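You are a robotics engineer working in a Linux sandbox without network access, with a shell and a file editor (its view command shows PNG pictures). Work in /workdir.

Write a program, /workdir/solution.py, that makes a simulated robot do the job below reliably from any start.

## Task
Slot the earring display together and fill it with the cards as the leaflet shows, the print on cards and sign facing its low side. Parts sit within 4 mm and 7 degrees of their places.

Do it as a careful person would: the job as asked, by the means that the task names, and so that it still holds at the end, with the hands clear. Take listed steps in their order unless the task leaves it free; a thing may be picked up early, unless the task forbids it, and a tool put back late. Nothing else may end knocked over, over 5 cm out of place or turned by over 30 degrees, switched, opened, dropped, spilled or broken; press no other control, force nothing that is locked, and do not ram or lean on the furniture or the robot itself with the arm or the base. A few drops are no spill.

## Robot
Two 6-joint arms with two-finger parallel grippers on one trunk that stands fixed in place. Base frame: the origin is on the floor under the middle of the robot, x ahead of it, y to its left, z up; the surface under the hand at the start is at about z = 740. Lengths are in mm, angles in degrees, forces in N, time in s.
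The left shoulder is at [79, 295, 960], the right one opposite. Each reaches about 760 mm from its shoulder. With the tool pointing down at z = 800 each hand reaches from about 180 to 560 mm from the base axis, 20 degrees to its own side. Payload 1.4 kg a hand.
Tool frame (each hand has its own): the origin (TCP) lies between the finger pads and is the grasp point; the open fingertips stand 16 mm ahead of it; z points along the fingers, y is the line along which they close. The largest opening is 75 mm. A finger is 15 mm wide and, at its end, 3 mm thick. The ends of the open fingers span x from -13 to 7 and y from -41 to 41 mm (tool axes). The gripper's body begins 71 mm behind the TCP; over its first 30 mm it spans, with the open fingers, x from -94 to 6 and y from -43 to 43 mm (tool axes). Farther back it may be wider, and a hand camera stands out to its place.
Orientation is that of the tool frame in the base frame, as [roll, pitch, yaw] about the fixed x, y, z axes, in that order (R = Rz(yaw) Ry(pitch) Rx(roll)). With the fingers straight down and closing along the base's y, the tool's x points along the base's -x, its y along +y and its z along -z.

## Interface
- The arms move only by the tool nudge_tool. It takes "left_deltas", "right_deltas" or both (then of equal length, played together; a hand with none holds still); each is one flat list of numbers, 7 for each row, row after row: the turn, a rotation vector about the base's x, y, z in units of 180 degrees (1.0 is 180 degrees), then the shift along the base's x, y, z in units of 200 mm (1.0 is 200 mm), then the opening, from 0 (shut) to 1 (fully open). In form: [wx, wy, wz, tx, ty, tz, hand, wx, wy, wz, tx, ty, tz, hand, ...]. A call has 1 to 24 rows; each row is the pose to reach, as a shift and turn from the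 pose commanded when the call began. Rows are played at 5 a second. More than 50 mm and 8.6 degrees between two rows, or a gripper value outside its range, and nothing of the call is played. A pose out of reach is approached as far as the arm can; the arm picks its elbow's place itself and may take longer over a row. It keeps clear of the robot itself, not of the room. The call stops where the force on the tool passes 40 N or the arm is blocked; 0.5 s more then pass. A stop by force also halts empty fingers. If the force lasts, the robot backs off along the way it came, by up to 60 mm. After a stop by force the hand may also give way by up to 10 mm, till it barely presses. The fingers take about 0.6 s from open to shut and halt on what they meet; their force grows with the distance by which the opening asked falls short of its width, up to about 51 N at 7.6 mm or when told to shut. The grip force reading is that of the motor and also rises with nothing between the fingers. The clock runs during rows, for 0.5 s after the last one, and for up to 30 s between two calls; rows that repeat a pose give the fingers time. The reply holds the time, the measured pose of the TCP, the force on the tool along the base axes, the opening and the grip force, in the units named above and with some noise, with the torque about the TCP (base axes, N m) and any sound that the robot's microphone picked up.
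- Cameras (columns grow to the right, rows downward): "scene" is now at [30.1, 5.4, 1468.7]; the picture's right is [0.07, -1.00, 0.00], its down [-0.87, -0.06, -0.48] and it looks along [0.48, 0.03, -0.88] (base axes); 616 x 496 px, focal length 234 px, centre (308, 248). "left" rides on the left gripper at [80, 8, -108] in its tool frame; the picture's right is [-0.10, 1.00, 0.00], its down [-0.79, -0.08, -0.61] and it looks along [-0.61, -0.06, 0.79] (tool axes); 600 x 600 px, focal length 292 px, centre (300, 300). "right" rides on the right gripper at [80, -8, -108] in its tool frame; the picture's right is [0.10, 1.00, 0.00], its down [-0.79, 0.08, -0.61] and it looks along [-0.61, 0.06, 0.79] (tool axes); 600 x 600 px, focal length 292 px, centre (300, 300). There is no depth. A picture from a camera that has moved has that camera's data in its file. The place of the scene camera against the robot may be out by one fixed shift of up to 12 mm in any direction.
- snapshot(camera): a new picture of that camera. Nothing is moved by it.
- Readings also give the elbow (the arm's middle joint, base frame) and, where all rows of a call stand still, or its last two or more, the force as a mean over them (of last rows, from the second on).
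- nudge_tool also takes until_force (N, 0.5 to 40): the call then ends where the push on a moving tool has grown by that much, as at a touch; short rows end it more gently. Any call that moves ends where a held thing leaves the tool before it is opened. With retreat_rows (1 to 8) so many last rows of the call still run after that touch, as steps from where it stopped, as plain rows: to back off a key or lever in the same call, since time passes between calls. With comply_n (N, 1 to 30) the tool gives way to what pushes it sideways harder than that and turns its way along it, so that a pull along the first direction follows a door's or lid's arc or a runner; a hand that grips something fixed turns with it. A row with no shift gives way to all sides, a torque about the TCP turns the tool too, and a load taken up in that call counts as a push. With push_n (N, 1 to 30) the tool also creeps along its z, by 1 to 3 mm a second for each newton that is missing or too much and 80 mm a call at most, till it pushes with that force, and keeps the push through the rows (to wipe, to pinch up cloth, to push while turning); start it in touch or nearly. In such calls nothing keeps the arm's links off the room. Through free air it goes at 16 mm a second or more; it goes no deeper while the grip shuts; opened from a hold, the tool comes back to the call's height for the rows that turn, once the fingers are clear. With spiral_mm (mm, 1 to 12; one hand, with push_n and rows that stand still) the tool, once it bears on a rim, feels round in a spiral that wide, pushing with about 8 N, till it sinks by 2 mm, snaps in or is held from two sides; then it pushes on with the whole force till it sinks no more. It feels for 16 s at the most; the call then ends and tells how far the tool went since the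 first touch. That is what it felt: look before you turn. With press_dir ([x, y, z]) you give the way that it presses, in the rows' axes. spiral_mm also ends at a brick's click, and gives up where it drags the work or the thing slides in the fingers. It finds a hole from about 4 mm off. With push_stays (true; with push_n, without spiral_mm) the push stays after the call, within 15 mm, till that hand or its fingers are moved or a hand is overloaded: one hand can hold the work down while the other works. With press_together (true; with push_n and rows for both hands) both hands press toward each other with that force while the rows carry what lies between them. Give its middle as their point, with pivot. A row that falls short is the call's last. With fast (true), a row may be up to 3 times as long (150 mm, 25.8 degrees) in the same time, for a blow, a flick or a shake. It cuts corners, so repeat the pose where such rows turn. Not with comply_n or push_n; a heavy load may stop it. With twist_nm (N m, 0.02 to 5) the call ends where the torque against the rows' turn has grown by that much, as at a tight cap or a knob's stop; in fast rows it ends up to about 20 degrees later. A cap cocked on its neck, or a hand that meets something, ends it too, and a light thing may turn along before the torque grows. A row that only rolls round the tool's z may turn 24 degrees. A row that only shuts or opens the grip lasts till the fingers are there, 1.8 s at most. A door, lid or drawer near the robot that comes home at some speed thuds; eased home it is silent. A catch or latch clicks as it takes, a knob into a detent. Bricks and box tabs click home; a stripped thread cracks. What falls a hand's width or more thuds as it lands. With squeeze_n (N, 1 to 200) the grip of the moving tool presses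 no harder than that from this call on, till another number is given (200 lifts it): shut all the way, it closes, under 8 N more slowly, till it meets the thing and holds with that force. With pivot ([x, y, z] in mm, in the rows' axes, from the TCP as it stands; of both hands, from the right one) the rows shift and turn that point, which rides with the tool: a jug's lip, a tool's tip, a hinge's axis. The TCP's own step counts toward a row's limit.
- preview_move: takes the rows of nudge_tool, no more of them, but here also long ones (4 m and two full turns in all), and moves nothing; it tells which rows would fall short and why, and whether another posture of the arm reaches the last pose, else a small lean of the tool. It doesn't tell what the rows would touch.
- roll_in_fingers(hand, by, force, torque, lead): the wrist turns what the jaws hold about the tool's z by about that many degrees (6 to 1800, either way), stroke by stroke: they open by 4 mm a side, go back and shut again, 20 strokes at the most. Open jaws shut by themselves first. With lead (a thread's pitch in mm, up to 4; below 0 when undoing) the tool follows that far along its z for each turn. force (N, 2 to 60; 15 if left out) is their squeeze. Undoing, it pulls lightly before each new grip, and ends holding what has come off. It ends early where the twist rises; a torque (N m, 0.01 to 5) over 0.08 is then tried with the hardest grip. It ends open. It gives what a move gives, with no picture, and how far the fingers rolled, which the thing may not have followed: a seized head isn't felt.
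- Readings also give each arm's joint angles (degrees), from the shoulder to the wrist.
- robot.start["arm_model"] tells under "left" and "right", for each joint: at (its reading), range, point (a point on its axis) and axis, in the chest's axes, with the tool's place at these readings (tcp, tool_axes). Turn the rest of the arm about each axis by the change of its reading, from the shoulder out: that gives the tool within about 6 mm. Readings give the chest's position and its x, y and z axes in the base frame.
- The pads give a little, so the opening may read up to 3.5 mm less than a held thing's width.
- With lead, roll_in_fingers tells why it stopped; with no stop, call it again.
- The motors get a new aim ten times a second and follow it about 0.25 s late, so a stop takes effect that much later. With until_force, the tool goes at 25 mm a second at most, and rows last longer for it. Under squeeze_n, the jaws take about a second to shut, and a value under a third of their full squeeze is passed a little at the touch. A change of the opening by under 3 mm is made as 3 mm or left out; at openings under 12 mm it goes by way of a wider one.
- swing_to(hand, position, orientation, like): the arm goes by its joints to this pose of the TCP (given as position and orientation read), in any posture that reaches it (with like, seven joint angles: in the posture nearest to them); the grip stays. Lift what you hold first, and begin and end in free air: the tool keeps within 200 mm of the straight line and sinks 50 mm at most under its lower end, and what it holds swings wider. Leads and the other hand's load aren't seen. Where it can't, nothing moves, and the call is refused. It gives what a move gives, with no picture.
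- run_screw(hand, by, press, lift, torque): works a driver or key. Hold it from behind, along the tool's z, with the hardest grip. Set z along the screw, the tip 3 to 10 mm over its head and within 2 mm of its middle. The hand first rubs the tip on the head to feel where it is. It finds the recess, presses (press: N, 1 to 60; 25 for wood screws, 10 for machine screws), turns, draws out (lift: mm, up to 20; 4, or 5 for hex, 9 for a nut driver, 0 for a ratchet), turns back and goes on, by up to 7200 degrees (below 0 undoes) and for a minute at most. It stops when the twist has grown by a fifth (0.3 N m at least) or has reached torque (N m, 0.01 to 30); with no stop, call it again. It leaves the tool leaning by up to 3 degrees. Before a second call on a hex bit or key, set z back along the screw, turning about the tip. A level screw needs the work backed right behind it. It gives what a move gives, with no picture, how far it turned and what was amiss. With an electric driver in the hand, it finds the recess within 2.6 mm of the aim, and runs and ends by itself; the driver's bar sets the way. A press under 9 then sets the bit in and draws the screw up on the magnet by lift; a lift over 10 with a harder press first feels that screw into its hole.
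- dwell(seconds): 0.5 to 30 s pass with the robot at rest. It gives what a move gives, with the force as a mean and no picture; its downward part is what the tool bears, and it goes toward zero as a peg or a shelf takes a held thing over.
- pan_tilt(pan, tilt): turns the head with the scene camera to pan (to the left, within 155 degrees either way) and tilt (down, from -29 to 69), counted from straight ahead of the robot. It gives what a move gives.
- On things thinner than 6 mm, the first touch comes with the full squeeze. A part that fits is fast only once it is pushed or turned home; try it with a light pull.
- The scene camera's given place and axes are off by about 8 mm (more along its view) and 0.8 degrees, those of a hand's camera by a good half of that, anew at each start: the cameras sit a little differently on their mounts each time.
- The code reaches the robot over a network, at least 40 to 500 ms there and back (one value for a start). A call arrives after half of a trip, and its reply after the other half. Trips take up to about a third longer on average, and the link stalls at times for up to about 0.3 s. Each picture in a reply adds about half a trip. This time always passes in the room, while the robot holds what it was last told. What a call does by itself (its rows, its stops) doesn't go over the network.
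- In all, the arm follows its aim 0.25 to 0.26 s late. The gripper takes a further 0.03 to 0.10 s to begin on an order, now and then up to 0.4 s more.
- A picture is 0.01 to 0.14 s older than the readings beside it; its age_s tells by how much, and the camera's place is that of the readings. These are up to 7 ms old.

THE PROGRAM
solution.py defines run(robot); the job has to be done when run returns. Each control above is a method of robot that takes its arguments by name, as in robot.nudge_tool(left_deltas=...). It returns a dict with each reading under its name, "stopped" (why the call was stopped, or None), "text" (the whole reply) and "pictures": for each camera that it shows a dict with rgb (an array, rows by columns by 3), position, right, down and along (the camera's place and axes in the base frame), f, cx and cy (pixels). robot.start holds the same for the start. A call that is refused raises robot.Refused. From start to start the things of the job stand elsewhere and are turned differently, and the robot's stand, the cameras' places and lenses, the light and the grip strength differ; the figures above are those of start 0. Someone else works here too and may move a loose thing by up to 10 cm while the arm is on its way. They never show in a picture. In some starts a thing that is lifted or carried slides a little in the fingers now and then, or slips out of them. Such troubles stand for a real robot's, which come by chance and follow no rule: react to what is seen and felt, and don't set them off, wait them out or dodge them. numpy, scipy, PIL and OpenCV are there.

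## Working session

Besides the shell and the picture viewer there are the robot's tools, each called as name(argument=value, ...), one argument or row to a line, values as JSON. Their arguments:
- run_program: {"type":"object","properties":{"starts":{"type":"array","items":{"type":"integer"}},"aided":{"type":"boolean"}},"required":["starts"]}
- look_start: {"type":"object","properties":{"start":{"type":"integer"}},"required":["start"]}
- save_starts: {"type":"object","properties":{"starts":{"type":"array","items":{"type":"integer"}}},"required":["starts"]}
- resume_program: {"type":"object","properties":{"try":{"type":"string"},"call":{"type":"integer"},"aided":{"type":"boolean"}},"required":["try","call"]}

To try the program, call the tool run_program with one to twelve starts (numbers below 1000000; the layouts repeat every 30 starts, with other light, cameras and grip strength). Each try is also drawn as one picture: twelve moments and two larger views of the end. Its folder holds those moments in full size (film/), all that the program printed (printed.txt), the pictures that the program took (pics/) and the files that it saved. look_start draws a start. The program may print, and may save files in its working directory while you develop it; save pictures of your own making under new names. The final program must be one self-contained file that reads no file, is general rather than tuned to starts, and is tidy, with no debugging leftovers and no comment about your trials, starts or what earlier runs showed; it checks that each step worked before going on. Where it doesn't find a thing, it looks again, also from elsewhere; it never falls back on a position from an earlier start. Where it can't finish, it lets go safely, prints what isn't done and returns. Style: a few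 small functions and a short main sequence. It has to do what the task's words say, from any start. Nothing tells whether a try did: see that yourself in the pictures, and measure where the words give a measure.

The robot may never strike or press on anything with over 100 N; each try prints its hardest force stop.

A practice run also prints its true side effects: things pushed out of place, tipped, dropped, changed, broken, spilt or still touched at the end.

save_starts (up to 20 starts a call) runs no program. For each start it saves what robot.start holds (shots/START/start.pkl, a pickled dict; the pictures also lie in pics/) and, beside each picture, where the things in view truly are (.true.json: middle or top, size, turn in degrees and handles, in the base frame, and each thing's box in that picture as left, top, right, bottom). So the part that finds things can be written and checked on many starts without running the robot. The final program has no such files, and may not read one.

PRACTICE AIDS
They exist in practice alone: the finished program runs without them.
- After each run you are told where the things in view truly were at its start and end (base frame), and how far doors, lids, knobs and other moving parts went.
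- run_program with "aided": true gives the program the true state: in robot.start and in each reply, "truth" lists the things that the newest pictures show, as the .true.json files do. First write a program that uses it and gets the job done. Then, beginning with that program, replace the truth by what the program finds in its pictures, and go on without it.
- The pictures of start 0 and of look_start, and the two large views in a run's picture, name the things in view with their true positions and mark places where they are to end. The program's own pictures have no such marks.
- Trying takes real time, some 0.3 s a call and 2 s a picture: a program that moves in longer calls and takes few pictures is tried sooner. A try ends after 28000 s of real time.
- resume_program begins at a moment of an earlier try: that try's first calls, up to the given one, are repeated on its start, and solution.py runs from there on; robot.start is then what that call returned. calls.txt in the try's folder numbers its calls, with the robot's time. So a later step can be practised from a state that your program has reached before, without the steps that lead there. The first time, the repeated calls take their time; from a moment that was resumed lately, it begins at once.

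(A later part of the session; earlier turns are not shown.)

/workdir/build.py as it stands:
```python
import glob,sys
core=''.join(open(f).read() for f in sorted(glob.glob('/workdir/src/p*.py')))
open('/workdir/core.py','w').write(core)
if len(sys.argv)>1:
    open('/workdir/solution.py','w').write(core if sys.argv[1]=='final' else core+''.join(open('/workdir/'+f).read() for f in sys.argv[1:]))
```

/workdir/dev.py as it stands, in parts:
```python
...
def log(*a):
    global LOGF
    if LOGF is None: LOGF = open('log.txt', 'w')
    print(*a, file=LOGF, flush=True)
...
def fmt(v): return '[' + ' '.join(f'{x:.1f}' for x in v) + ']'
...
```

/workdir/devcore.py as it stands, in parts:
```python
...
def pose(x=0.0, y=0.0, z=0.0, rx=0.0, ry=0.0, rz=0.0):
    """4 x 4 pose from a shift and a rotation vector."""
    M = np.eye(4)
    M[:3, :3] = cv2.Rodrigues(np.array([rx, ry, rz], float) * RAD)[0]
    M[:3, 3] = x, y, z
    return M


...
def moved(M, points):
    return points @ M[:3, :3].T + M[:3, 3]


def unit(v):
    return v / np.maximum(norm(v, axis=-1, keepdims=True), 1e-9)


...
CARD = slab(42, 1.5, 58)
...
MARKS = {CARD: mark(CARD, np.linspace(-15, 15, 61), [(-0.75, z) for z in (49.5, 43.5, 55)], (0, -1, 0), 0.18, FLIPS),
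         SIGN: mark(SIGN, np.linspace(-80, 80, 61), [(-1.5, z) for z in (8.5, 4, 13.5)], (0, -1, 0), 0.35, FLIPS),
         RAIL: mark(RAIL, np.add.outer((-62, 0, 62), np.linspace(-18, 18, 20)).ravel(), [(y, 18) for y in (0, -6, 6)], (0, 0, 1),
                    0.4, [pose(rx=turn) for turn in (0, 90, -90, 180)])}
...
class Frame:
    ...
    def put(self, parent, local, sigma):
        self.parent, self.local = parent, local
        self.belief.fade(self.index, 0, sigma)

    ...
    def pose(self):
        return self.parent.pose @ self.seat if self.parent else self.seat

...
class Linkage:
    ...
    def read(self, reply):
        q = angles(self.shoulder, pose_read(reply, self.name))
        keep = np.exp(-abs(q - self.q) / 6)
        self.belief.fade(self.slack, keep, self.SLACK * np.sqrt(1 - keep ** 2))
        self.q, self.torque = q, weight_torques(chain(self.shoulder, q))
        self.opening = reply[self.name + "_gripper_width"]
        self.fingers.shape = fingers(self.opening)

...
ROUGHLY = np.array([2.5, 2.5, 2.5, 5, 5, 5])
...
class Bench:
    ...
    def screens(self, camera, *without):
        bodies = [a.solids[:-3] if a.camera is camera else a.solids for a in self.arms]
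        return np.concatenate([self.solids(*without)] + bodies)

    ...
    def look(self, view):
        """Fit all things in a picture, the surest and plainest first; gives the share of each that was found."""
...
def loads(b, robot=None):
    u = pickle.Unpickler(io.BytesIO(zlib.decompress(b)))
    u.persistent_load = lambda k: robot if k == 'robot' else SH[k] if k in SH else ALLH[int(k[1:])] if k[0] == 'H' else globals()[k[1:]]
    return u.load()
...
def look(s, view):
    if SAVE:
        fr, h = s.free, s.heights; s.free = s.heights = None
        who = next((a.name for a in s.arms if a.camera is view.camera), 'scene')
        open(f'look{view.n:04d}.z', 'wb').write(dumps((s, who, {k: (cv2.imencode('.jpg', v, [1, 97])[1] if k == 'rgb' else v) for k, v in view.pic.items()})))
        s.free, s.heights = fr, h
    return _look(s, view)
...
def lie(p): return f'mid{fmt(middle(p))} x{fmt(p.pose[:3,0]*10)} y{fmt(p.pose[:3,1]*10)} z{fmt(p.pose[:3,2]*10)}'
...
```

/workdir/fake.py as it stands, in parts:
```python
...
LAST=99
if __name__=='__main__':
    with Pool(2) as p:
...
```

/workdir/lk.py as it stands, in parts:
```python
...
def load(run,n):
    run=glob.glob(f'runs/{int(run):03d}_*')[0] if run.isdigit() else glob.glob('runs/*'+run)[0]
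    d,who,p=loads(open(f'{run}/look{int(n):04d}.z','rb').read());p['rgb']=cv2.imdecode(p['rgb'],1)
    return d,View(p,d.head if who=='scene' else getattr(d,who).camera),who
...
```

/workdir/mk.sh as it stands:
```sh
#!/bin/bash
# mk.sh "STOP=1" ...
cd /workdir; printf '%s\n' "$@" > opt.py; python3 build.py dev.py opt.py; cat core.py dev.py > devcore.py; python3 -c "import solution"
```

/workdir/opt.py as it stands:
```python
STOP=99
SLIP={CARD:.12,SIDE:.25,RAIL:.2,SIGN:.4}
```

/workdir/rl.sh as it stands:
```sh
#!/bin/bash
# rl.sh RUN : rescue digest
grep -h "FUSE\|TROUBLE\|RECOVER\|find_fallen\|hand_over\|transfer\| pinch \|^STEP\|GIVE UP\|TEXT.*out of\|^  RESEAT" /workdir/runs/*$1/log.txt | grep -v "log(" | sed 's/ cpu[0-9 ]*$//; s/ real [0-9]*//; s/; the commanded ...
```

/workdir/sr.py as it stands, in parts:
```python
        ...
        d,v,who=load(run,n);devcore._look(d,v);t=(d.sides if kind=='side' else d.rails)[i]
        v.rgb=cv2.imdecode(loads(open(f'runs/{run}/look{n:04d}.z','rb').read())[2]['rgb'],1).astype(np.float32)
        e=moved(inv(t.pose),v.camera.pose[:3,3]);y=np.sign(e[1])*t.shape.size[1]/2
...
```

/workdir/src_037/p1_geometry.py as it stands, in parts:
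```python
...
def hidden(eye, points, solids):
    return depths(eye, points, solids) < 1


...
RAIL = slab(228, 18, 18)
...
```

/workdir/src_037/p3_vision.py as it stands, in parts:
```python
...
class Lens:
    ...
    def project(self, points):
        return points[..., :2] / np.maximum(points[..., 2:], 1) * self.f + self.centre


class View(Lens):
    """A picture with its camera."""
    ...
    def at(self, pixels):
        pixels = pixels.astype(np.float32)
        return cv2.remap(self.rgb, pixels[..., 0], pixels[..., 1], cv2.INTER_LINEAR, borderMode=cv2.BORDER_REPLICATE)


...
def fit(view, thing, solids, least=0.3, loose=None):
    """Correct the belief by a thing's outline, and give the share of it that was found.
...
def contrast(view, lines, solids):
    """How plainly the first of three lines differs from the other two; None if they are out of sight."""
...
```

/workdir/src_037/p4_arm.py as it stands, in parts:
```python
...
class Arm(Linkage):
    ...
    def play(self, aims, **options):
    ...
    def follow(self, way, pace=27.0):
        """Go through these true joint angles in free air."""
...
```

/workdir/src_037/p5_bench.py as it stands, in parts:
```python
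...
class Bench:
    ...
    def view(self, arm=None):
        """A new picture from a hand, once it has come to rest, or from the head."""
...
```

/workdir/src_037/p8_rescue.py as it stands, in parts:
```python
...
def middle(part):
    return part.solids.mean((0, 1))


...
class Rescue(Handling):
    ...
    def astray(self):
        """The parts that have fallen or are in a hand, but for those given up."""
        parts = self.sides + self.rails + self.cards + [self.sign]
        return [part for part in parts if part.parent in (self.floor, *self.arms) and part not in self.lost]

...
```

```bash
cd /workdir && sed -n 195,222p src/p1_geometry.py; cat crop.py; ls runs/037_start21 | awk '/look1(1[7-9]|2[0-7])/' | tr '\n' ' '; awk '$1>=1170 && $1<=1280' runs/037_start21/log.txt | grep -v "go \|hover" | cut -c1-200 | head -50
```

```text
    return Shape(jaws(opening), edges)


BASE = slab(232, 160, 22, 2)
SIDE = board((-70, -61.3, -42.7, -30, -17.3, 1.3, 14, 26.7, 45.3, 54, 60.2, 63.8, 70),
             (36, 29, 36, 66, 59, 66, 96, 89, 96, 176, 162, 176), 6)
RAIL = slab(228, 18, 18)
CARD = slab(42, 1.5, 58)
SIGN = slab(216, 3, 44)
CARD_HOLDER = slab(194, 156, 16)
SIDE_HOLDER = slab(232, 144, 18.3)

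# What tells a part from its turned self (a card's text, the sign's red line, a rail's slots):
# a line along it with a plain line on either side, the way they face, their least contrast, and the turns that look alike.
Mark = namedtuple("Mark", "lines normal least turns")


def mark(shape, xs, lines, normal, least, turns):
    middle = pose(z=shape.size[2] / 2)
    lines = np.array([[(x, y, z) for x in xs] for y, z in lines])
    return Mark(lines, np.array(normal), least, [middle @ turn @ inv(middle) for turn in turns])


FLIPS = [pose(), pose(ry=180), pose(rx=180), pose(rz=180)]
MARKS = {CARD: mark(CARD, np.linspace(-15, 15, 61), [(-0.75, z) for z in (49.5, 43.5, 55)], (0, -1, 0), 0.18, FLIPS),
         SIGN: mark(SIGN, np.linspace(-80, 80, 61), [(-1.5, z) for z in (8.5, 4, 13.5)], (0, -1, 0), 0.35, FLIPS),
         RAIL: mark(RAIL, np.add.outer((-62, 0, 62), np.linspace(-18, 18, 20)).ravel(), [(y, 18) for y in (0, -6, 6)], (0, 0, 1),
                    0.4, [pose(rx=turn) for turn in (0, 90, -90, 180)])}
# crop.py RUN x,y,z half n n n : crops around a point
import sys
from devcore import *
run=sys.argv[1]; P=np.array(eval(sys.argv[2]),float); half=float(sys.argv[3]); ims=[]
for n in sys.argv[4:]:
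    d,who,pic = loads(open(f'runs/{run}/look{int(n):04d}.z','rb').read(), type('Fake',(),{'n':0,'t':0})())
    im=cv2.imdecode(pic['rgb'],1); cam=d.head if who=='scene' else getattr(d,who).camera
    p=moved(inv(cam.pose),P); u=p[:2]/p[2]*pic['f']+(pic['cx'],pic['cy']); r=max(half/p[2]*pic['f'],8)
    M=np.array([[200/r,0,200-u[0]*200/r],[0,200/r,200-u[1]*200/r]]); c=cv2.warpAffine(im,M,(400,400),flags=cv2.INTER_CUBIC)[...,::-1].copy()
    cv2.putText(c,f'{n} {who}',(4,16),0,.6,(255,255,0),2); ims.append(c)
while len(ims)%4 and len(ims)>4: ims.append(ims[0]*0)
cv2.imwrite('v/a.png',np.vstack([np.hstack(ims[k:k+4]) for k in range(0,len(ims),4)]))
look1171.z look1174.z look1187.z look1189.z look1193.z look1196.z look1200.z look1203.z look1210.z look1215.z look1224.z look1226.z look1229.z look1231.z look1234.z look1244.z look1248.z look1257.z look1259.z look1262.z look1264.z look1267.z  1171 t2147 look left base89 holder81 rail82 rail76 side62
 1174 t2150 look left base90 holder82 rail83 rail71 side64
 1177 t2155 close_on green card True w0.7 off[-0.3 0.0 -0.1 0.0 -0.1 0.0]
 1187 t2180 look scene base79 holder73 stand80 rail62 rail75 rail78 side80 side65 sign39 yell55 red62 red58 yell51 red68 yell60
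 1189 t2182 look scene base79 holder73 stand80 rail64 rail75 rail79 side80 side65 sign40 yell56 red62 red57 yell52 red68 yell60
 1193 t2192 look left base61 stand66 holder70 rail73 rail67 rail72 side65 side82 red68 yell56 yell43 yell73
 1193 t2192 orient mid[459.0 118.0 784.1] x[0.3 10.0 0.3] y[-10.0 0.3 -0.3] z[-0.4 -0.3 10.0] orientedTrue
 1196 t2199 look left base88 holder83 rail82 rail78 rail79 side75 side52
 1196 t2199 orient mid[457.4 117.4 782.9] x[0.2 10.0 -0.0] y[-10.0 0.2 -0.6] z[-0.6 0.0 10.0] orientedTrue
 1196 t2199 find_fallen green card mid[457.4 117.4 782.9] x[0.2 10.0 -0.0] y[-10.0 0.2 -0.6] z[-0.6 0.0 10.0] orientedTrue cpu4
 1196 t2199 plan green card left [0.0 0.0 59.0] tilt-0 flip1 lean0
 1196 t2199 plan green card left [0.0 0.0 60.0] tilt-0 flip1 lean0
 1196 t2199 plan green card None
 1196 t2199 plan green card None
 1196 t2199 plan green card None
 1200 t2207 look left base90 holder83 gree67
 1203 t2211 look left base90 holder81 gree55
 1206 t2216 close_on green card True w0.7 off[-0.3 0.0 -1.4 0.0 0.0 0.0]
 1210 t2224 look left base86 stand82 holder85 rail65 rail65 rail63 side66 side66 sign84 gree*71 yell58 red56 red68 yell53 yell62
 1215 t2240 look right holder79 rail60 side38 side44 rail53 red77 red81 red80 gree*81 yell77 yell75 yell63
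 1215 t2240 orient mid[351.8 69.8 915.4] x[-8.9 4.6 0.1] y[-4.2 -8.3 3.8] z[1.8 3.3 9.3] orientedTrue
 1215 t2240 transfer left goodFalse [-23.0 0.0 9.0] tilt90 flip1 q[-51.0, 1.0, 117.0, 7.0, 10.0, 43.0]
 1224 t2272 look left base86 stand73 rail75 rail72 rail81 side51 side72 sign68 gree*69 red80 yell58 red74 red72 yell59 yell73
 1226 t2274 look right base52 holder81 stand88 rail73 rail68 rail77 side51 side48 sign85 gree*73 red78 red0 yell79 yell56 yell79 red80
 1229 t2278 look left base86 stand75 rail75 rail72 rail80 side49 side72 sign69 gree*71 red79 yell63 red76 red70 yell55 yell74
 1231 t2280 look right base51 holder81 stand88 rail74 rail65 side51 rail78 side66 gree*70 yell67 red75 yell59 yell79 red88
 1234 t2283 look right base42 holder81 rail74 rail63 side49 rail82 side64 yell59 gree*65 red82 red0 yell62 yell82
 1237 t2289 pinch green card right True w0.7/1.5 F[-0.9 -0.3 0.9]
 1241 t2304 hand_over green card now right cpu7
 1244 t2310 look right base92 stand76 rail75 rail57 side48 side48 gree*61 yell69 red69 red77 red78 yell67 yell70 sign74
 1248 t2323 look left gree*70
 1248 t2323 orient mid[410.5 -106.5 976.1] x[5.6 5.4 -6.2] y[-0.0 -7.5 -6.6] z[-8.3 3.7 -4.2] orientedTrue
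 1248 t2323 transfer right goodTrue [0.0 0.0 59.0] tilt20 flip0 q[49.0, 7.0, 145.0, -54.0, -28.0, 103.0]
 1257 t2354 look right base68 rail84 rail64 side62 yell79 gree*62 red78 red76 yell73
 1259 t2355 look left base87 holder81 rail88 side71 rail69 side0 red82 red80 yell83 gree*61 red82
 1262 t2360 look right base69 rail84 rail65 side59 yell78 gree*62 red77 red74 yell74
 1264 t2362 look left base85 holder78 rail87 side71 rail69 side50 gree*60 red83 red82 yell83 red71 yell82
 1267 t2366 look left base89 rail88 side74 rail66 side46 yell82 gree*69 red82 red81 red70
 1270 t2371 pinch green card left True w0.8/1.5 F[-0.9 1.8 0.4]
 1275 t2392 hand_over green card now left cpu6
 1275 t2392 plan green card left [-1.0 0.0 58.5] tilt20 flip0 lean-0
```

```bash
cd /workdir && python3 crop.py 037_start21 457,117,783 50 1174 1193 1196 1200 && cp v/a.png v/b.png && python3 crop.py 037_start21 352,70,915 50 1215 && cp v/a.png v/c.png && python3 crop.py 037_start21 410,-106,976 50 1248 && python3 -c "
import cv2,numpy as np
b,c,a=[cv2.imread(f'v/{n}.png') for n in 'bca']
cv2.imwrite('v/a.png',np.vstack([b,np.hstack([c,a,a*0,a*0])]))"
```

```text
(no output)
```

View /workdir/v/a.png

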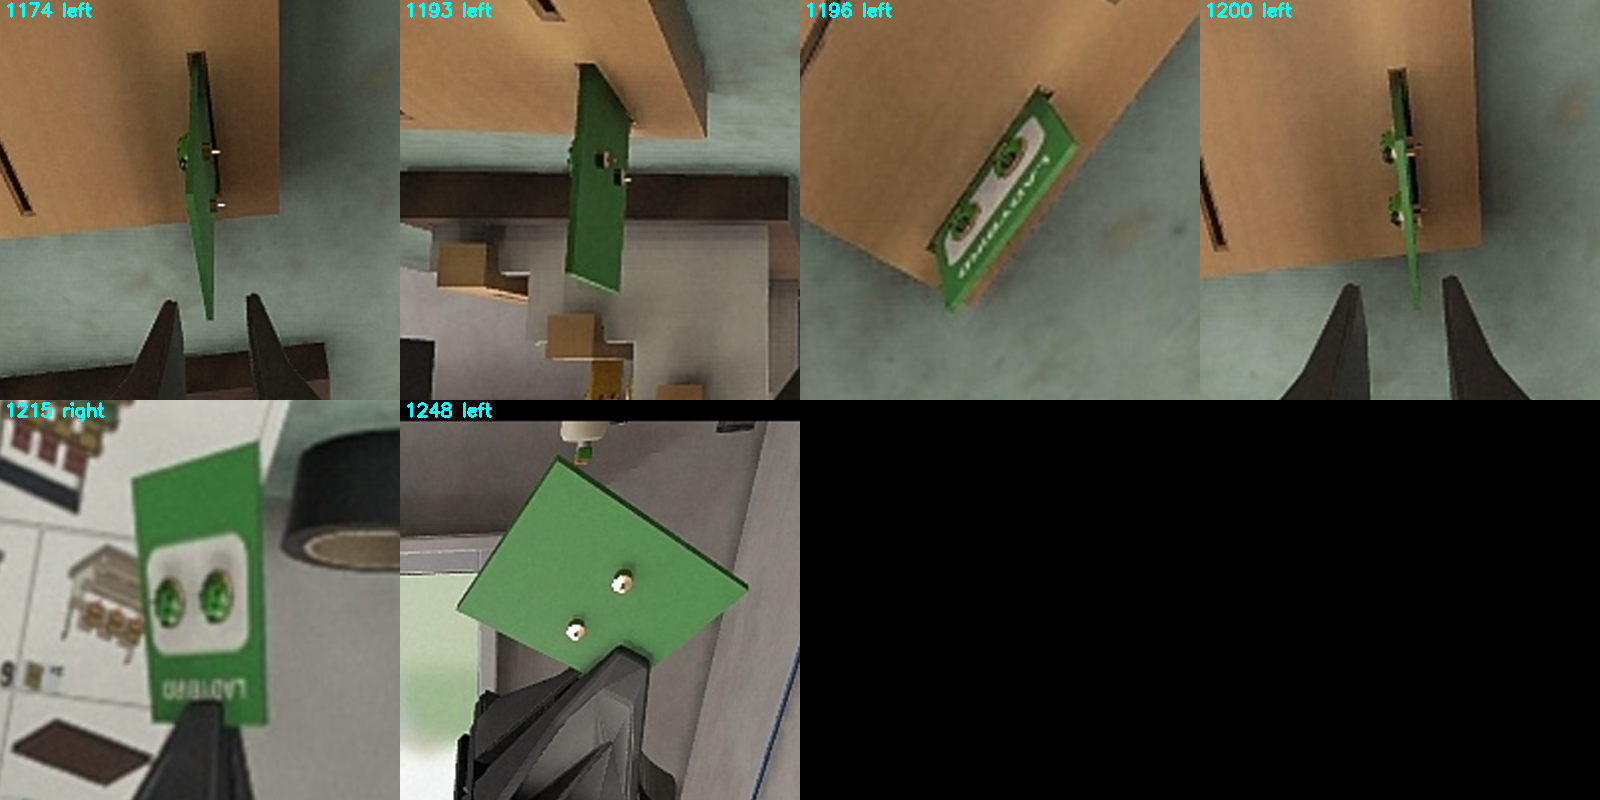

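```bash
cd /workdir && sed -n 1,60p src/p3_vision.py && cat > do.py <<'E'
from devcore import *
import devcore
devcore.SAVE=False
def L(run,n):
    d,who,pic = loads(open(f'runs/{run}/look{int(n):04d}.z','rb').read(), type('Fake',(),{'n':0,'t':0})())
    pic=dict(pic); pic['rgb']=cv2.imdecode(pic['rgb'],1)
    cam=d.head if who=='scene' else getattr(d,who).camera
    return d,View(pic,cam)
if __name__=='__main__':
    d,v=L('037_start21',1193)
    part=[c for c in d.cards if c.parent is d.floor][0]
    P=np.eye(4); P[:3,0]=unit(np.array([.3,10,.3])); P[:3,1]=unit(np.array([-10,.3,-.3])); P[:3,2]=np.cross(P[:3,0],P[:3,1]); P[:3,3]=np.array([459,118,784.1])-29*P[:3,2]
    d.look(v)
    part.put(d.floor,inv(d.floor.pose)@P,ROUGHLY/4)
    print(fit(v,part,np.concatenate([d.screens(v.camera),part.solids])), lie(part))
    mk=MARKS[CARD]
    for t in mk.turns:
        lines=moved(part.pose@t,mk.lines); print(contrast(v,lines,np.concatenate([d.screens(v.camera),part.solids])), v.at(v.project(moved(inv(v.camera.pose),lines))).mean(1).round().tolist())
E
python3 do.py
```

```text
# ---------------------------------------------------------------- finding edges in pictures

# log(red / green), log(blue / green), and how far from these a colour may be
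COLOURS = {"wood": (0.25, -0.42, 0.25), "walnut": (0.25, -0.22, 0.25), "white": (0.08, -0.13, 0.18),
           "red": (1.0, -0.15, 0.55), "yellow": (0.22, -1.1, 0.5), "green": (-0.42, -0.65, 0.4),
           "blue": (-0.05, 0.15, 0.3), "black": (0.06, -0.1, 0.3), "table": (-0.12, -0.10, 0.16)}
CARD_COLOURS = ("red", "yellow", "green")


def likeness(rgb, colour):
    """From 0 to 1: how well pixels go with a colour, whatever the shade."""
    red, blue, room = COLOURS[colour]
    logs = np.log(np.maximum(rgb, 0) + 6)
    off = ((logs[..., 0] - logs[..., 1] - red) ** 2 + (logs[..., 2] - logs[..., 1] - blue) ** 2) / room ** 2
    like = 1 / (1 + off ** 2)
    if colour in ("black", "white"):
        bright = np.clip((rgb[..., 1] - 55) / 30, 0, 1)
        like *= bright if colour == "white" else 1 - bright
    return like


class Lens:
    def __init__(self, f=292.0, cx=300.0, cy=300.0):
        self.f, self.centre = f, np.array([cx, cy]) - 0.5

    def project(self, points):
        return points[..., :2] / np.maximum(points[..., 2:], 1) * self.f + self.centre


class View(Lens):
    """A picture with its camera."""

    def __init__(self, picture, camera):
        super().__init__(picture["f"], picture["cx"], picture["cy"])
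        self.camera, self.rgb = camera, cv2.GaussianBlur(picture["rgb"].astype(np.float32), (0, 0), 0.5)

    def at(self, pixels):
        pixels = pixels.astype(np.float32)
        return cv2.remap(self.rgb, pixels[..., 0], pixels[..., 1], cv2.INTER_LINEAR, borderMode=cv2.BORDER_REPLICATE)


class Outline:
    """The edge points of a shape that a view shows, and how a small move of the shape shifts them."""

    def __init__(self, view, shape, seen, solids):
        R, eye = seen[:3, :3], inv(seen)[:3, 3]
        points = moved(seen, shape.points)
        pixels = view.project(points)
        facing = ((eye - shape.points)[:, None] * shape.normals).sum(2) > 0
        rays = points / np.maximum(points[:, 2:], 1)
        line = np.cross(rays, shape.along @ R.T)
        line /= np.maximum(norm(line[:, :2], axis=1, keepdims=True), 1e-6)
        rate = line @ R * view.f / np.maximum(points[:, 2:], 1)
        faces = -(rate[:, None] * shape.normals[:, ::-1]).sum(2) * shape.widths
        outward = -np.sign(np.where(facing[:, 0], faces[:, 0], faces[:, 1]))[:, None]
        crease = facing.all(1)
        keep = (facing.any(1) & (points[:, 2] > 30) & (pixels > 4).all(1) & (pixels < 2 * view.centre - 4).all(1)
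                & ~(crease & (abs(faces).min(1) < 2.5)) & (norm(np.cross(unit(points), shape.along @ R.T), axis=1) > 0.15))
0.45948267956619226 mid[458.9 118.1 783.9] x[0.3 10.0 0.3] y[-10.0 0.3 -0.3] z[-0.3 -0.3 10.0]
0.2415958 [[56.0, 85.0, 47.0], [47.0, 77.0, 39.0], [85.0, 80.0, 68.0]]
0.17877756 [[41.0, 57.0, 29.0], [44.0, 65.0, 33.0], [29.0, 38.0, 18.0]]
None [[41.0, 59.0, 30.0], [46.0, 64.0, 32.0], [33.0, 45.0, 23.0]]
None [[92.0, 117.0, 81.0], [47.0, 77.0, 39.0], [84.0, 79.0, 67.0]]
```

```bash
cd /workdir && cat > do2.py <<'E'
from do import *
import glob,random,pickle,sys
random.seed(int(sys.argv[1]))
fs=[f for s in (17,11,15,18,24,26,29,7) for f in glob.glob(f'runs/037_start{s}/look*.z')]
random.shuffle(fs)
def samp(view, lines, solids):
    pixels = view.project(moved(inv(view.camera.pose), lines))
    covered = hidden(view.camera.pose[:3, 3], lines.reshape(-1, 3), solids).reshape(3, -1)
    along, across = unit(pixels[0, -1] - pixels[0, 0]), pixels[1] - pixels[2]
    w=abs(across @ (along[1], -along[0]))
    seen = ((abs(pixels - view.centre) < view.centre).all(2) & ~covered).all(0)
    if seen.mean() < 0.25: return None
    return w[seen].mean(), np.log(view.at(pixels)[:, seen].mean(1) + 6)
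patch=np.array([[(x,-.75,z) for x in np.linspace(-13,13,31)] for z in (37,43.5,12)])
patch2=np.array([[(x,-.75,z) for x in np.linspace(-13,13,31)] for z in (19.5,43.5,12)])
out=[]
import time;t0=time.time()
for f in fs:
    if time.time()-t0>240: break
    d,v=L(f.split('/')[1],f[-6:-2])
    if v.camera is d.head or not d.oriented or d.astray() and any(p.parent is d.floor for p in d.astray()): continue
    sh=d.look(v)
    for p,q in sh.items():
        if p.shape in MARKS and (q or 0)>.42 and (p.shape is not RAIL or random.random()<.3):
            keep=p.pose.copy(); par=p.parent
            d.things.remove(p)
            p.put(d.floor,inv(d.floor.pose)@keep@pose(*np.random.normal(0,(1,1,1,2,2,2))),ROUGHLY)
            sol=np.concatenate([d.screens(v.camera),p.solids])
            if (fit(v,p,sol) or 0)>.42:
                sol=np.concatenate([d.screens(v.camera),p.solids]); mk=MARKS[p.shape]
                out.append((f,p.name,[(samp(v,moved(p.pose@t,mk.lines),sol),)+((samp(v,moved(p.pose@t,patch),sol),samp(v,moved(p.pose@t,patch2),sol)) if p.shape is CARD else ()) for t in mk.turns], unit(v.camera.pose[:3,3]-middle(p))@p.pose[:3,:3]))
            p.put(d.floor,inv(d.floor.pose)@keep,ROUGHLY); d.things.append(p)
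pickle.dump(out,open(f'marks{sys.argv[1]}.pkl','wb')); print(len(out))
E
(OMP_NUM_THREADS=1 python3 do2.py 1 & OMP_NUM_THREADS=1 python3 do2.py 2; wait)
```

```text
1546
1571
```

```bash
cd /workdir && cat > do3.py <<'E'
import pickle,numpy as np
from numpy.linalg import norm
D=pickle.load(open('marks1.pkl','rb'))+pickle.load(open('marks2.pkl','rb'))
def A(s,w=6): return None if s is None or s[0]<w else norm(s[1][1:]-s[1][0],axis=1).min()
def B(s,w=6,k=1): return None if s is None or s[0]<w else norm(s[1][1:]-s[1][0],axis=1).min()-k*norm(s[1][1]-s[1][2])
for kind,least in (('card',.18),('sign',.35),('rail',.4)):
  E=[d for d in D if kind in d[1]]
  var={'A':lambda t:A(t[0]),'B':lambda t:B(t[0]),'B.5':lambda t:B(t[0],6,.5),'B9':lambda t:B(t[0],9),'B.5 9':lambda t:B(t[0],9,.5)}
  if kind=='card':
    var['P']=lambda t: None if A(t[0]) is None or A(t[1]) is None else min(A(t[0]),A(t[1])/2)
    var['BP']=lambda t: None if A(t[0]) is None or A(t[1]) is None else min(B(t[0]),A(t[1])/2)
    var['BP2']=lambda t: None if A(t[0]) is None or A(t[2]) is None else min(B(t[0]),A(t[2])/2)
  for n,f in var.items():
    right=wrong=vis=0; ws=[]
    for d in E:
        c=[f(t) for t in d[2]]; s=[0 if x is None else x/least-1 for x in c]
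        vis+= c[0] is not None
        if max(s)>.2:
            if np.argmax(s)==0 or kind=='rail' and False: right+=1
            else: wrong+=1; ws.append(round(max(s),1))
    print(kind,n,len(E),'vis',vis,'right',right,'wrong',wrong,sorted(ws)[::-1][:12])
E
python3 do3.py
```

```text
card A 2292 vis 1118 right 1097 wrong 3 [np.float32(0.5), np.float32(0.3), np.float32(0.2)]
card B 2292 vis 1118 right 982 wrong 0 []
card B.5 2292 vis 1118 right 1042 wrong 0 []
card B9 2292 vis 858 right 774 wrong 0 []
card B.5 9 2292 vis 858 right 818 wrong 0 []
card P 2292 vis 943 right 923 wrong 1 [np.float32(0.3)]
card BP 2292 vis 943 right 821 wrong 0 []
card BP2 2292 vis 943 right 779 wrong 0 []
sign A 398 vis 32 right 32 wrong 0 []
sign B 398 vis 32 right 32 wrong 0 []
sign B.5 398 vis 32 right 32 wrong 0 []
sign B9 398 vis 27 right 27 wrong 0 []
sign B.5 9 398 vis 27 right 27 wrong 0 []
rail A 427 vis 239 right 210 wrong 0 []
rail B 427 vis 239 right 193 wrong 0 []
rail B.5 427 vis 239 right 204 wrong 0 []
rail B9 427 vis 223 right 187 wrong 0 []
rail B.5 9 427 vis 223 right 196 wrong 0 []
```

```bash
cd /workdir && grep -h "STOPPED" runs/0{2,3}*/log.txt | grep -v INJECT | sed 's/STOPPED [0-9]*//' | cut -c1-130 | sed 's/[0-9.]\+/N/g' | sort | uniq -c | sort -rn | head -20; ./rl.sh 037_start10 200 | head -40; grep -n "INJECTED" -B3 -A22 runs/037_start10/log.txt | cut -c1-220 | tail -60
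```

```text
     16     stopped in row N (left hand): the held thing left the tool; the commanded pose is now the measured one t: N
      6     stopped in row N (right hand): the held thing left the tool; the commanded pose is now the measured one t: N
      2     stopped in row N (left hand): the force on the tool passed its limit at N N (the readings are from after the stop); the comm
      1     stopped in row N (right hand): the force on the tool passed its limit at N N (the readings are from after the stop); the comm
      1     stopped in row N (left hand): the arm was blocked; the commanded pose is now the measured one t: N
[0] [1] [2]   FUSE side 104
  TROUBLE the right : INJECTED slip
R91 [2]   TROUBLE the right arm fell short
R99   TROUBLE the right arm fell short
R121   TROUBLE the right arm fell short
R144   TROUBLE the right arm fell short
R188   TROUBLE the base is nowhere to be seen
R233   TROUBLE the base is nowhere to be seen
R275   TROUBLE the base is nowhere to be seen
R317   TROUBLE the base is nowhere to be seen
GIVE UP
63- 86 t249 hover right n1 [-1.1 -0.4 -1.2 0.2 0.2 -0.2]
64- 88 t252 close_on side True w5.4 off[0.3 0.0 -0.8 0.0 -0.8 0.0]
65-  FUSE side 104
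66:   STOPPED 91 INJECTED slip [422.7 -316.7 931.5]
67:  TROUBLE the right arm was stopped: INJECTED slip
68-  RECOVER 91 None
69- 95 t273 go right n2 q[-55, -8, 98, 72, 0, 0]
70- 97 t274 look scene base87 stand72 holder76 rail82 rail83 rail82 side57 side*0 sign0
71-STEP 2 set_sides call 97 t 274.1 real 608 cpu 81
72- 97 t274 plan side right [23.0 0.0 88.5] tilt38 flip0 lean-0
73-  TROUBLE the right arm fell short
74-  RECOVER 99 None
75- 103 t301 go right n2 q[-55, -8, 98, 72, 0, 0] err[-0.0 1.1 4.0 -2.4 3.0 0.3] bias[0.2 -0.3 -0.7 1.1 -0.4 0.3]
76- 105 t303 look scene base0 stand0 holder75 rail82 rail83 rail81 side0 side*0 sign0
77- 105 t303 locate base False [429.0 -92.3 -93.3]
78- 107 t306 locate base False [429.0 -92.3 -93.3]
79- 109 t310 locate base False [429.0 -92.3 -93.3]
80- 111 t314 locate base False [429.0 -92.3 -93.3]
81-   TEXT 112 ['heard: thud']
82-   TEXT 113 []
83- 113 t325 go left n1 q[-46, 25, 107, 49, -26, 56]
84- 115 t327 look left base0 stand0 rail76 rail84 rail73 side0 sign0
85- 115 t327 locate base False [429.0 -92.3 -93.3]
86- 117 t337 go left n1 q[12, -14, 125, 69, -12, 81]
87- 119 t339 look left base0 holder85 rail76 rail81 rail78
88- 119 t339 locate base False [429.0 -92.3 -93.3]
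89-  TROUBLE the right arm fell short
```

```bash
cd /workdir && cat > dj.py <<'E'
from devcore import *
import glob,sys
res=[]
for f in sorted(glob.glob('runs/03[4-7]_start*/log.txt')):
    n=None; row=[]
    for l in open(f):
        w=l.split()
        if len(w)>2 and w[2]=='look': n=int(w[0])
        if w[:1]==['DOWN']:
            try: d,who,pic = loads(open(f.replace('log.txt',f'look{n:04d}.z'),'rb').read(), type('Fake',(),{'n':0,'t':0})())
            except Exception as e: continue
            for a in d.arms:
                if a.held: row.append((round(a.q[2]),a.held.name.split()[-1],a.name[0]))
    print(f.split('/')[1], sorted(set(row))[:4])
E
python3 dj.py 2>&1 | tail -40; grep -n "^LOWEST\|^HIGHEST\|LOWEST, HIGHEST" src/*.py; sed -n '/^class Linkage/,$p' src/p2_belief.py
```

```text
034_start13 [(62, 'card', 'l'), (62, 'rail', 'l'), (63, 'card', 'l'), (65, 'side', 'r')]
034_start22 [(54, 'rail', 'l'), (61, 'rail', 'l'), (63, 'card', 'l'), (66, 'card', 'l')]
034_start41 [(89, 'side', 'r')]
034_start53 [(63, 'card', 'l'), (64, 'card', 'l'), (64, 'rail', 'l'), (66, 'rail', 'l')]
034_start54 [(64, 'card', 'l'), (65, 'card', 'l'), (65, 'sign', 'r'), (66, 'side', 'r')]
034_start8 [(57, 'rail', 'l'), (62, 'card', 'l'), (64, 'rail', 'l'), (66, 'card', 'l')]
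035_start1 [(55, 'rail', 'l'), (57, 'card', 'l'), (63, 'card', 'l'), (65, 'card', 'l')]
035_start12 [(58, 'card', 'l'), (62, 'card', 'l'), (67, 'side', 'r'), (68, 'card', 'l')]
035_start16 []
035_start2 [(73, 'side', 'r'), (125, 'side', 'r')]
035_start20 [(57, 'card', 'l'), (64, 'rail', 'l'), (66, 'card', 'l'), (66, 'rail', 'l')]
035_start25 [(63, 'side', 'l'), (66, 'rail', 'l'), (69, 'rail', 'l'), (71, 'card', 'l')]
035_start3 [(54, 'rail', 'l'), (61, 'card', 'l'), (61, 'sign', 'l'), (65, 'side', 'l')]
035_start41 [(86, 'side', 'r'), (135, 'side', 'r')]
035_start53 [(61, 'card', 'l'), (62, 'rail', 'l'), (63, 'card', 'l'), (64, 'rail', 'l')]
035_start6 [(59, 'rail', 'l'), (62, 'card', 'l'), (63, 'rail', 'r'), (65, 'card', 'l')]
035_start7 []
035_start9 [(61, 'rail', 'l'), (64, 'rail', 'l'), (64, 'side', 'r'), (65, 'rail', 'r')]
036_start17 []
036_start4 []
036_start6 []
037_start10 []
037_start11 [(62, 'card', 'l'), (64, 'sign', 'l'), (67, 'card', 'l'), (68, 'card', 'l')]
037_start15 [(46, 'card', 'l'), (47, 'card', 'l'), (53, 'rail', 'l'), (58, 'sign', 'l')]
037_start17 [(51, 'card', 'l'), (53, 'card', 'l'), (59, 'rail', 'l'), (63, 'card', 'l')]
037_start18 [(53, 'card', 'l'), (55, 'card', 'l'), (56, 'card', 'l'), (59, 'rail', 'l')]
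037_start21 [(62, 'card', 'l'), (63, 'card', 'l'), (66, 'sign', 'r'), (68, 'card', 'l')]
037_start24 [(62, 'card', 'l'), (63, 'card', 'l'), (69, 'card', 'l'), (69, 'rail', 'l')]
037_start26 [(50, 'rail', 'l'), (57, 'card', 'l'), (60, 'card', 'l'), (68, 'card', 'l')]
037_start27 [(73, 'rail', 'r'), (73, 'side', 'r'), (76, 'rail', 'r'), (128, 'side', 'r')]
037_start29 [(61, 'side', 'r'), (72, 'card', 'l'), (78, 'card', 'l'), (79, 'card', 'l')]
037_start6 [(24, 'sign', 'l'), (55, 'card', 'l'), (56, 'card', 'l'), (60, 'card', 'l')]
037_start7 [(56, 'rail', 'l'), (59, 'card', 'l'), (64, 'card', 'l'), (66, 'rail', 'l')]
src/p2_belief.py:101:LOWEST, HIGHEST = np.array([(-120, -80, 28, -87, -87, -117), (120, 115, 168, 87, 87, 117)], float)
class Linkage:
    """An arm as a place: where its tool truly is, given the joint readings."""
    OFFSET = (0.7, 1.0, 1.0, 2.5, 2.2, 2.5)
    SAG = (0.01, 0.1, 0.15, 0.6, 1.0, 0.5)
    SLACK = np.array([0.1, 0.1, 0.12, 0.2, 0.25, 0.25])

    def __init__(self, belief, name, start):
        self.belief, self.name = belief, name
        self.shoulder = pose(60, 300 if name == "left" else -300, 960)
        self.root = Frame(belief, None, self.shoulder, (12, 10, 6, 0.4, 0.6, 0.1))
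        self.offset, self.sag, self.slack = belief.add(self.OFFSET), belief.add(self.SAG), belief.add(self.SLACK)
        mount = inv(pose_read(start, name)) @ camera_read(start["pictures"][name])
        self.camera = Frame(belief, self, mount, (4, 4, 6, 0.3, 0.3, 0.3))
        self.fingers = Thing("fingers", None, "black", self, np.eye(4), np.full(6, 0.03))
        self.q = np.zeros(6)
        self.read(start)

    def read(self, reply):
        q = angles(self.shoulder, pose_read(reply, self.name))
        keep = np.exp(-abs(q - self.q) / 6)
        self.belief.fade(self.slack, keep, self.SLACK * np.sqrt(1 - keep ** 2))
        self.q, self.torque = q, weight_torques(chain(self.shoulder, q))
        self.opening = reply[self.name + "_gripper_width"]
        self.fingers.shape = fingers(self.opening)

    def error(self, torque):
        x = self.belief.x
        return x[self.offset] + x[self.slack] + x[self.sag] * torque

    @property
    def true_q(self):
        return self.q + self.error(self.torque)

    @property
    def pose(self):
        return chain(self.root.pose, self.true_q)[-1]

    def place(self):
        root, J = self.root.place()
        poses = chain(root, self.true_q)
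        twists = np.array([adjoint(M)[:, 3:] @ axis for M, axis in zip(poses, AXES)]).T
        J[:, self.offset] = J[:, self.slack] = twists
        J[:, self.sag] = twists * self.torque
        return poses[-1], J

    def joints(self, tool):
        return angles(self.root.pose, tool)

    def tool(self, q):
        return chain(self.root.pose, q)[-1]

    def misreading(self, q):
        """Takes a place near the tool, as the robot reckons it at these true joint angles, to the true place."""
        return self.tool(q) @ inv(chain(self.shoulder, q - self.error(self.torque))[-1])

    def leeway(self, q):
        """How far these true joint angles are from the limits."""
        q = q - self.belief.x[self.offset]
        return min(((q - LOWEST) * (1, 1, 0.6, 1, 1, 1)).min(), (HIGHEST - q).min())

    def body(self, q, hand):
        """The solids of the arm at these true joint angles: the hand's, the palm's, the camera, the two links."""
        poses = chain(self.root.pose, q)
        return np.concatenate([moved(poses[6], hand), moved(poses[6], PALM), moved(poses[3], WRIST), moved(poses[2], FOREARM)])
```

```bash
cd /workdir && cat > e9.py <<'E'

def EXTRA(d):
    for arm in d.arms:
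        rob = d.robot
        def show(t): print(t, arm.name, 'aim-q', fmt(arm.aim - arm.q), 'q', fmt(arm.q), 't', rob.t)
        def swing():
            r = rob.dwell(seconds=0.5)
            try:
                r2 = rob.swing_to(hand=arm.name, position=list(r[arm.name + '_position']), orientation=list(r[arm.name + '_orientation']), like=list(r[arm.name + '_joint angles']))
            except rob.Refused as e:
                print('refused', e); return
            arm.read(r); arm.aim, arm.bias = arm.q.copy(), np.zeros(6); arm.read(r2); print(r2['text'][:150].replace('\n', ' | '), r2['stopped'])
        q0 = arm.true_q
        for dq in ([0, -5, 5, 0, 5, 5], [3, 5, -8, 4, -5, 0]):
            arm.follow([q0 + dq]); arm.follow([q0 + dq]); show('moved')
            arm.aim = arm.aim + [2, 3, -4, 2, 1, 3]
            swing(); show('swung')
            arm.play([arm.aim] * 3); show('still')
            arm.follow([q0]); show('back'); print('  err', fmt(arm.true_q - q0))
E
./mk.sh STOP=0 && python3 build.py dev.py opt.py e9.py && python3 -c "import solution"; grep -n "joint" start0/*.txt start0/*.json 2>/dev/null | head -3; python3 -c "
import pickle;print(list(pickle.load(open('shots/0/start.pkl','rb')).keys()))"
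```

```text
['stopped', 'text', 't', 'left_position', 'left_orientation', 'left_force', 'left_ft_torque', 'left_gripper_width', 'left_grip_force', 'left_joint angles', 'left_elbow', 'right_position', 'right_orientation', 'right_force', 'right_ft_torque', 'right_gripper_width', 'right_grip_force', 'right_joint angles', 'right_elbow', 'chest position', 'chest axes', 'head pan, tilt', 'pictures', 'arm_model']
```

run_program(
  starts=[6],
)

```text
start 6: the program ran to its end; ended at 29 s after 24 calls; force stops 0; side effects: none; picture: runs/038_start6/film.png
truly, at the start (base frame, mm): display base middle [565.0, -168.0, 751.0], turned -115.0 degrees; stepped side middle [477.0, -440.0, 834.0], turned -83.0 degrees; stepped side middle [484.0, -491.0, 834.0], turned -83.0 degrees; slotted rail middle [333.0, 77.0, 749.0], turned 91.0 degrees; slotted rail middle [338.0, -200.0, 749.0], turned -84.0 degrees; slotted rail middle [393.0, -21.0, 749.0], turned -89.0 degrees; green earring card middle [528.0, 145.0, 775.0], turned -101.0 degrees; green earring card middle [484.0, 221.0, 775.0], turned -101.0 degrees; green earring card middle [571.0, 69.0, 775.0], turned -101.0 degrees; yellow earring card middle [458.0, 92.0, 775.0], turned -101.0 degrees; yellow earring card middle [598.0, 198.0, 775.0], turned -101.0 degrees; yellow earring card middle [541.0, 210.0, 775.0], turned -101.0 degrees; red earring card middle [584.0, 133.0, 775.0], turned -101.0 degrees; red earring card middle [515.0, 80.0, 775.0], turned -101.0 degrees; red earring card middle [471.0, 156.0, 775.0], turned -101.0 degrees; blue sign middle [471.0, -388.0, 768.0], turned -173.0 degrees
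truly, at the end (base frame, mm): display base middle [565.0, -168.0, 751.0], turned -115.0 degrees; stepped side middle [477.0, -440.0, 834.0], turned -83.0 degrees; stepped side middle [484.0, -491.0, 834.0], turned -83.0 degrees; slotted rail middle [333.0, 77.0, 749.0], turned 91.0 degrees; slotted rail middle [338.0, -200.0, 749.0], turned -84.0 degrees; slotted rail middle [393.0, -21.0, 749.0], turned -89.0 degrees; green earring card middle [528.0, 145.0, 775.0], turned -101.0 degrees; green earring card middle [484.0, 221.0, 775.0], turned -101.0 degrees; green earring card middle [571.0, 69.0, 775.0], turned -101.0 degrees; yellow earring card middle [458.0, 92.0, 775.0], turned -101.0 degrees; yellow earring card middle [598.0, 198.0, 775.0], turned -101.0 degrees; yellow earring card middle [541.0, 210.0, 775.0], turned -101.0 degrees; red earring card middle [584.0, 133.0, 775.0], turned -101.0 degrees; red earring card middle [515.0, 80.0, 775.0], turned -101.0 degrees; red earring card middle [471.0, 156.0, 775.0], turned -101.0 degrees; blue sign middle [471.0, -388.0, 768.0], turned -173.0 degrees
moved left aim-q [-0.1 0.3 0.2 -0.2 0.4 0.2] q [29.2 0.6 107.7 72.2 5.5 34.2] t 2.7
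t: 4.6 | left_position: [245.9, 450.8, 967.6] | left_orientation: [175.8, -3.4, 175.1] | left_force: [-0.2, -0.2, -0.2] | left_ft_torque: [-0.01, -0.04, 0.01] None
swung left aim-q [-0.1 -0.0 0.1 -0.1 0.1 -0.1] q [29.4 0.6 107.6 72.3 5.4 34.4] t 4.6
still left aim-q [-0.0 0.0 0.0 -0.0 -0.0 -0.0] q [29.3 0.5 107.7 72.2 5.5 34.3] t 5.8
back left aim-q [0.0 0.5 -0.5 -0.1 -0.5 -0.4] q [29.1 5.7 102.9 72.2 0.9 29.3] t 7.4
  err [-0.1 0.1 0.3 0.0 0.3 0.2]
moved left aim-q [0.2 0.1 -0.5 0.3 -0.5 0.2] q [32.1 10.6 94.8 76.0 -4.2 29.0] t 10.0
t: 11.9 | left_position: [289.2, 454.6, 971.9] | left_orientation: [-175.6, 0.8, -176.9] | left_force: [0.2, -0.7, -0.1] | left_ft_torque: [-0.02, 0.01, -0.03 None
swung left aim-q [0.0 -0.0 0.0 -0.0 -0.0 -0.1] q [32.1 10.6 94.8 76.0 -4.2 29.1] t 11.9
still left aim-q [0.1 0.0 -0.0 -0.0 -0.0 -0.0] q [32.1 10.6 94.8 76.0 -4.2 29.1] t 13.1
back left aim-q [-0.2 -0.4 0.2 -0.2 0.3 0.1] q [29.4 5.4 102.7 72.2 0.4 29.3] t 14.7
  err [0.1 -0.2 0.1 0.0 -0.2 0.1]
moved right aim-q [-0.0 -0.4 0.3 0.2 0.4 0.2] q [29.1 7.2 99.7 72.8 5.2 34.0] t 17.4
t: 19.3 | left_position: [272.3, 445.4, 963.7] | left_orientation: [179.8, -0.5, -179.9] | left_force: [1.1, 1.5, 0.9] | left_ft_torque: [-0.06, 0.02, 0.02] | l None
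swung right aim-q [-0.0 0.0 -0.0 0.1 0.1 0.1] q [29.1 7.2 99.7 72.7 5.2 33.9] t 19.3
still right aim-q [0.0 0.0 -0.1 0.1 0.1 0.0] q [29.1 7.2 99.7 72.7 5.2 34.0] t 20.5
back right aim-q [-0.0 0.5 -0.5 -0.1 -0.2 -0.3] q [29.0 12.3 94.9 72.6 0.5 29.2] t 22.1
  err [-0.1 0.1 0.2 -0.1 0.1 0.1]
moved right aim-q [0.2 -0.6 -0.2 0.3 -0.3 0.1] q [32.0 17.2 86.7 76.7 -4.6 29.0] t 24.6
t: 26.5 | left_position: [272.3, 445.3, 963.7] | left_orientation: [179.8, -0.5, -179.9] | left_force: [1.5, -0.2, 0.0] | left_ft_torque: [0.01, 0.02, 0.0] | le None
swung right aim-q [0.0 0.0 -0.1 0.1 0.0 0.0] q [32.0 17.2 86.7 76.6 -4.6 29.0] t 26.5
still right aim-q [0.1 -0.1 0.0 -0.0 -0.0 0.1] q [32.0 17.2 86.7 76.7 -4.6 28.9] t 27.7
back right aim-q [-0.3 -0.7 0.4 -0.3 0.3 0.1] q [29.2 12.4 94.5 72.8 0.2 29.1] t 29.3
  err [0.2 0.1 -0.2 0.1 -0.2 0.1]
```

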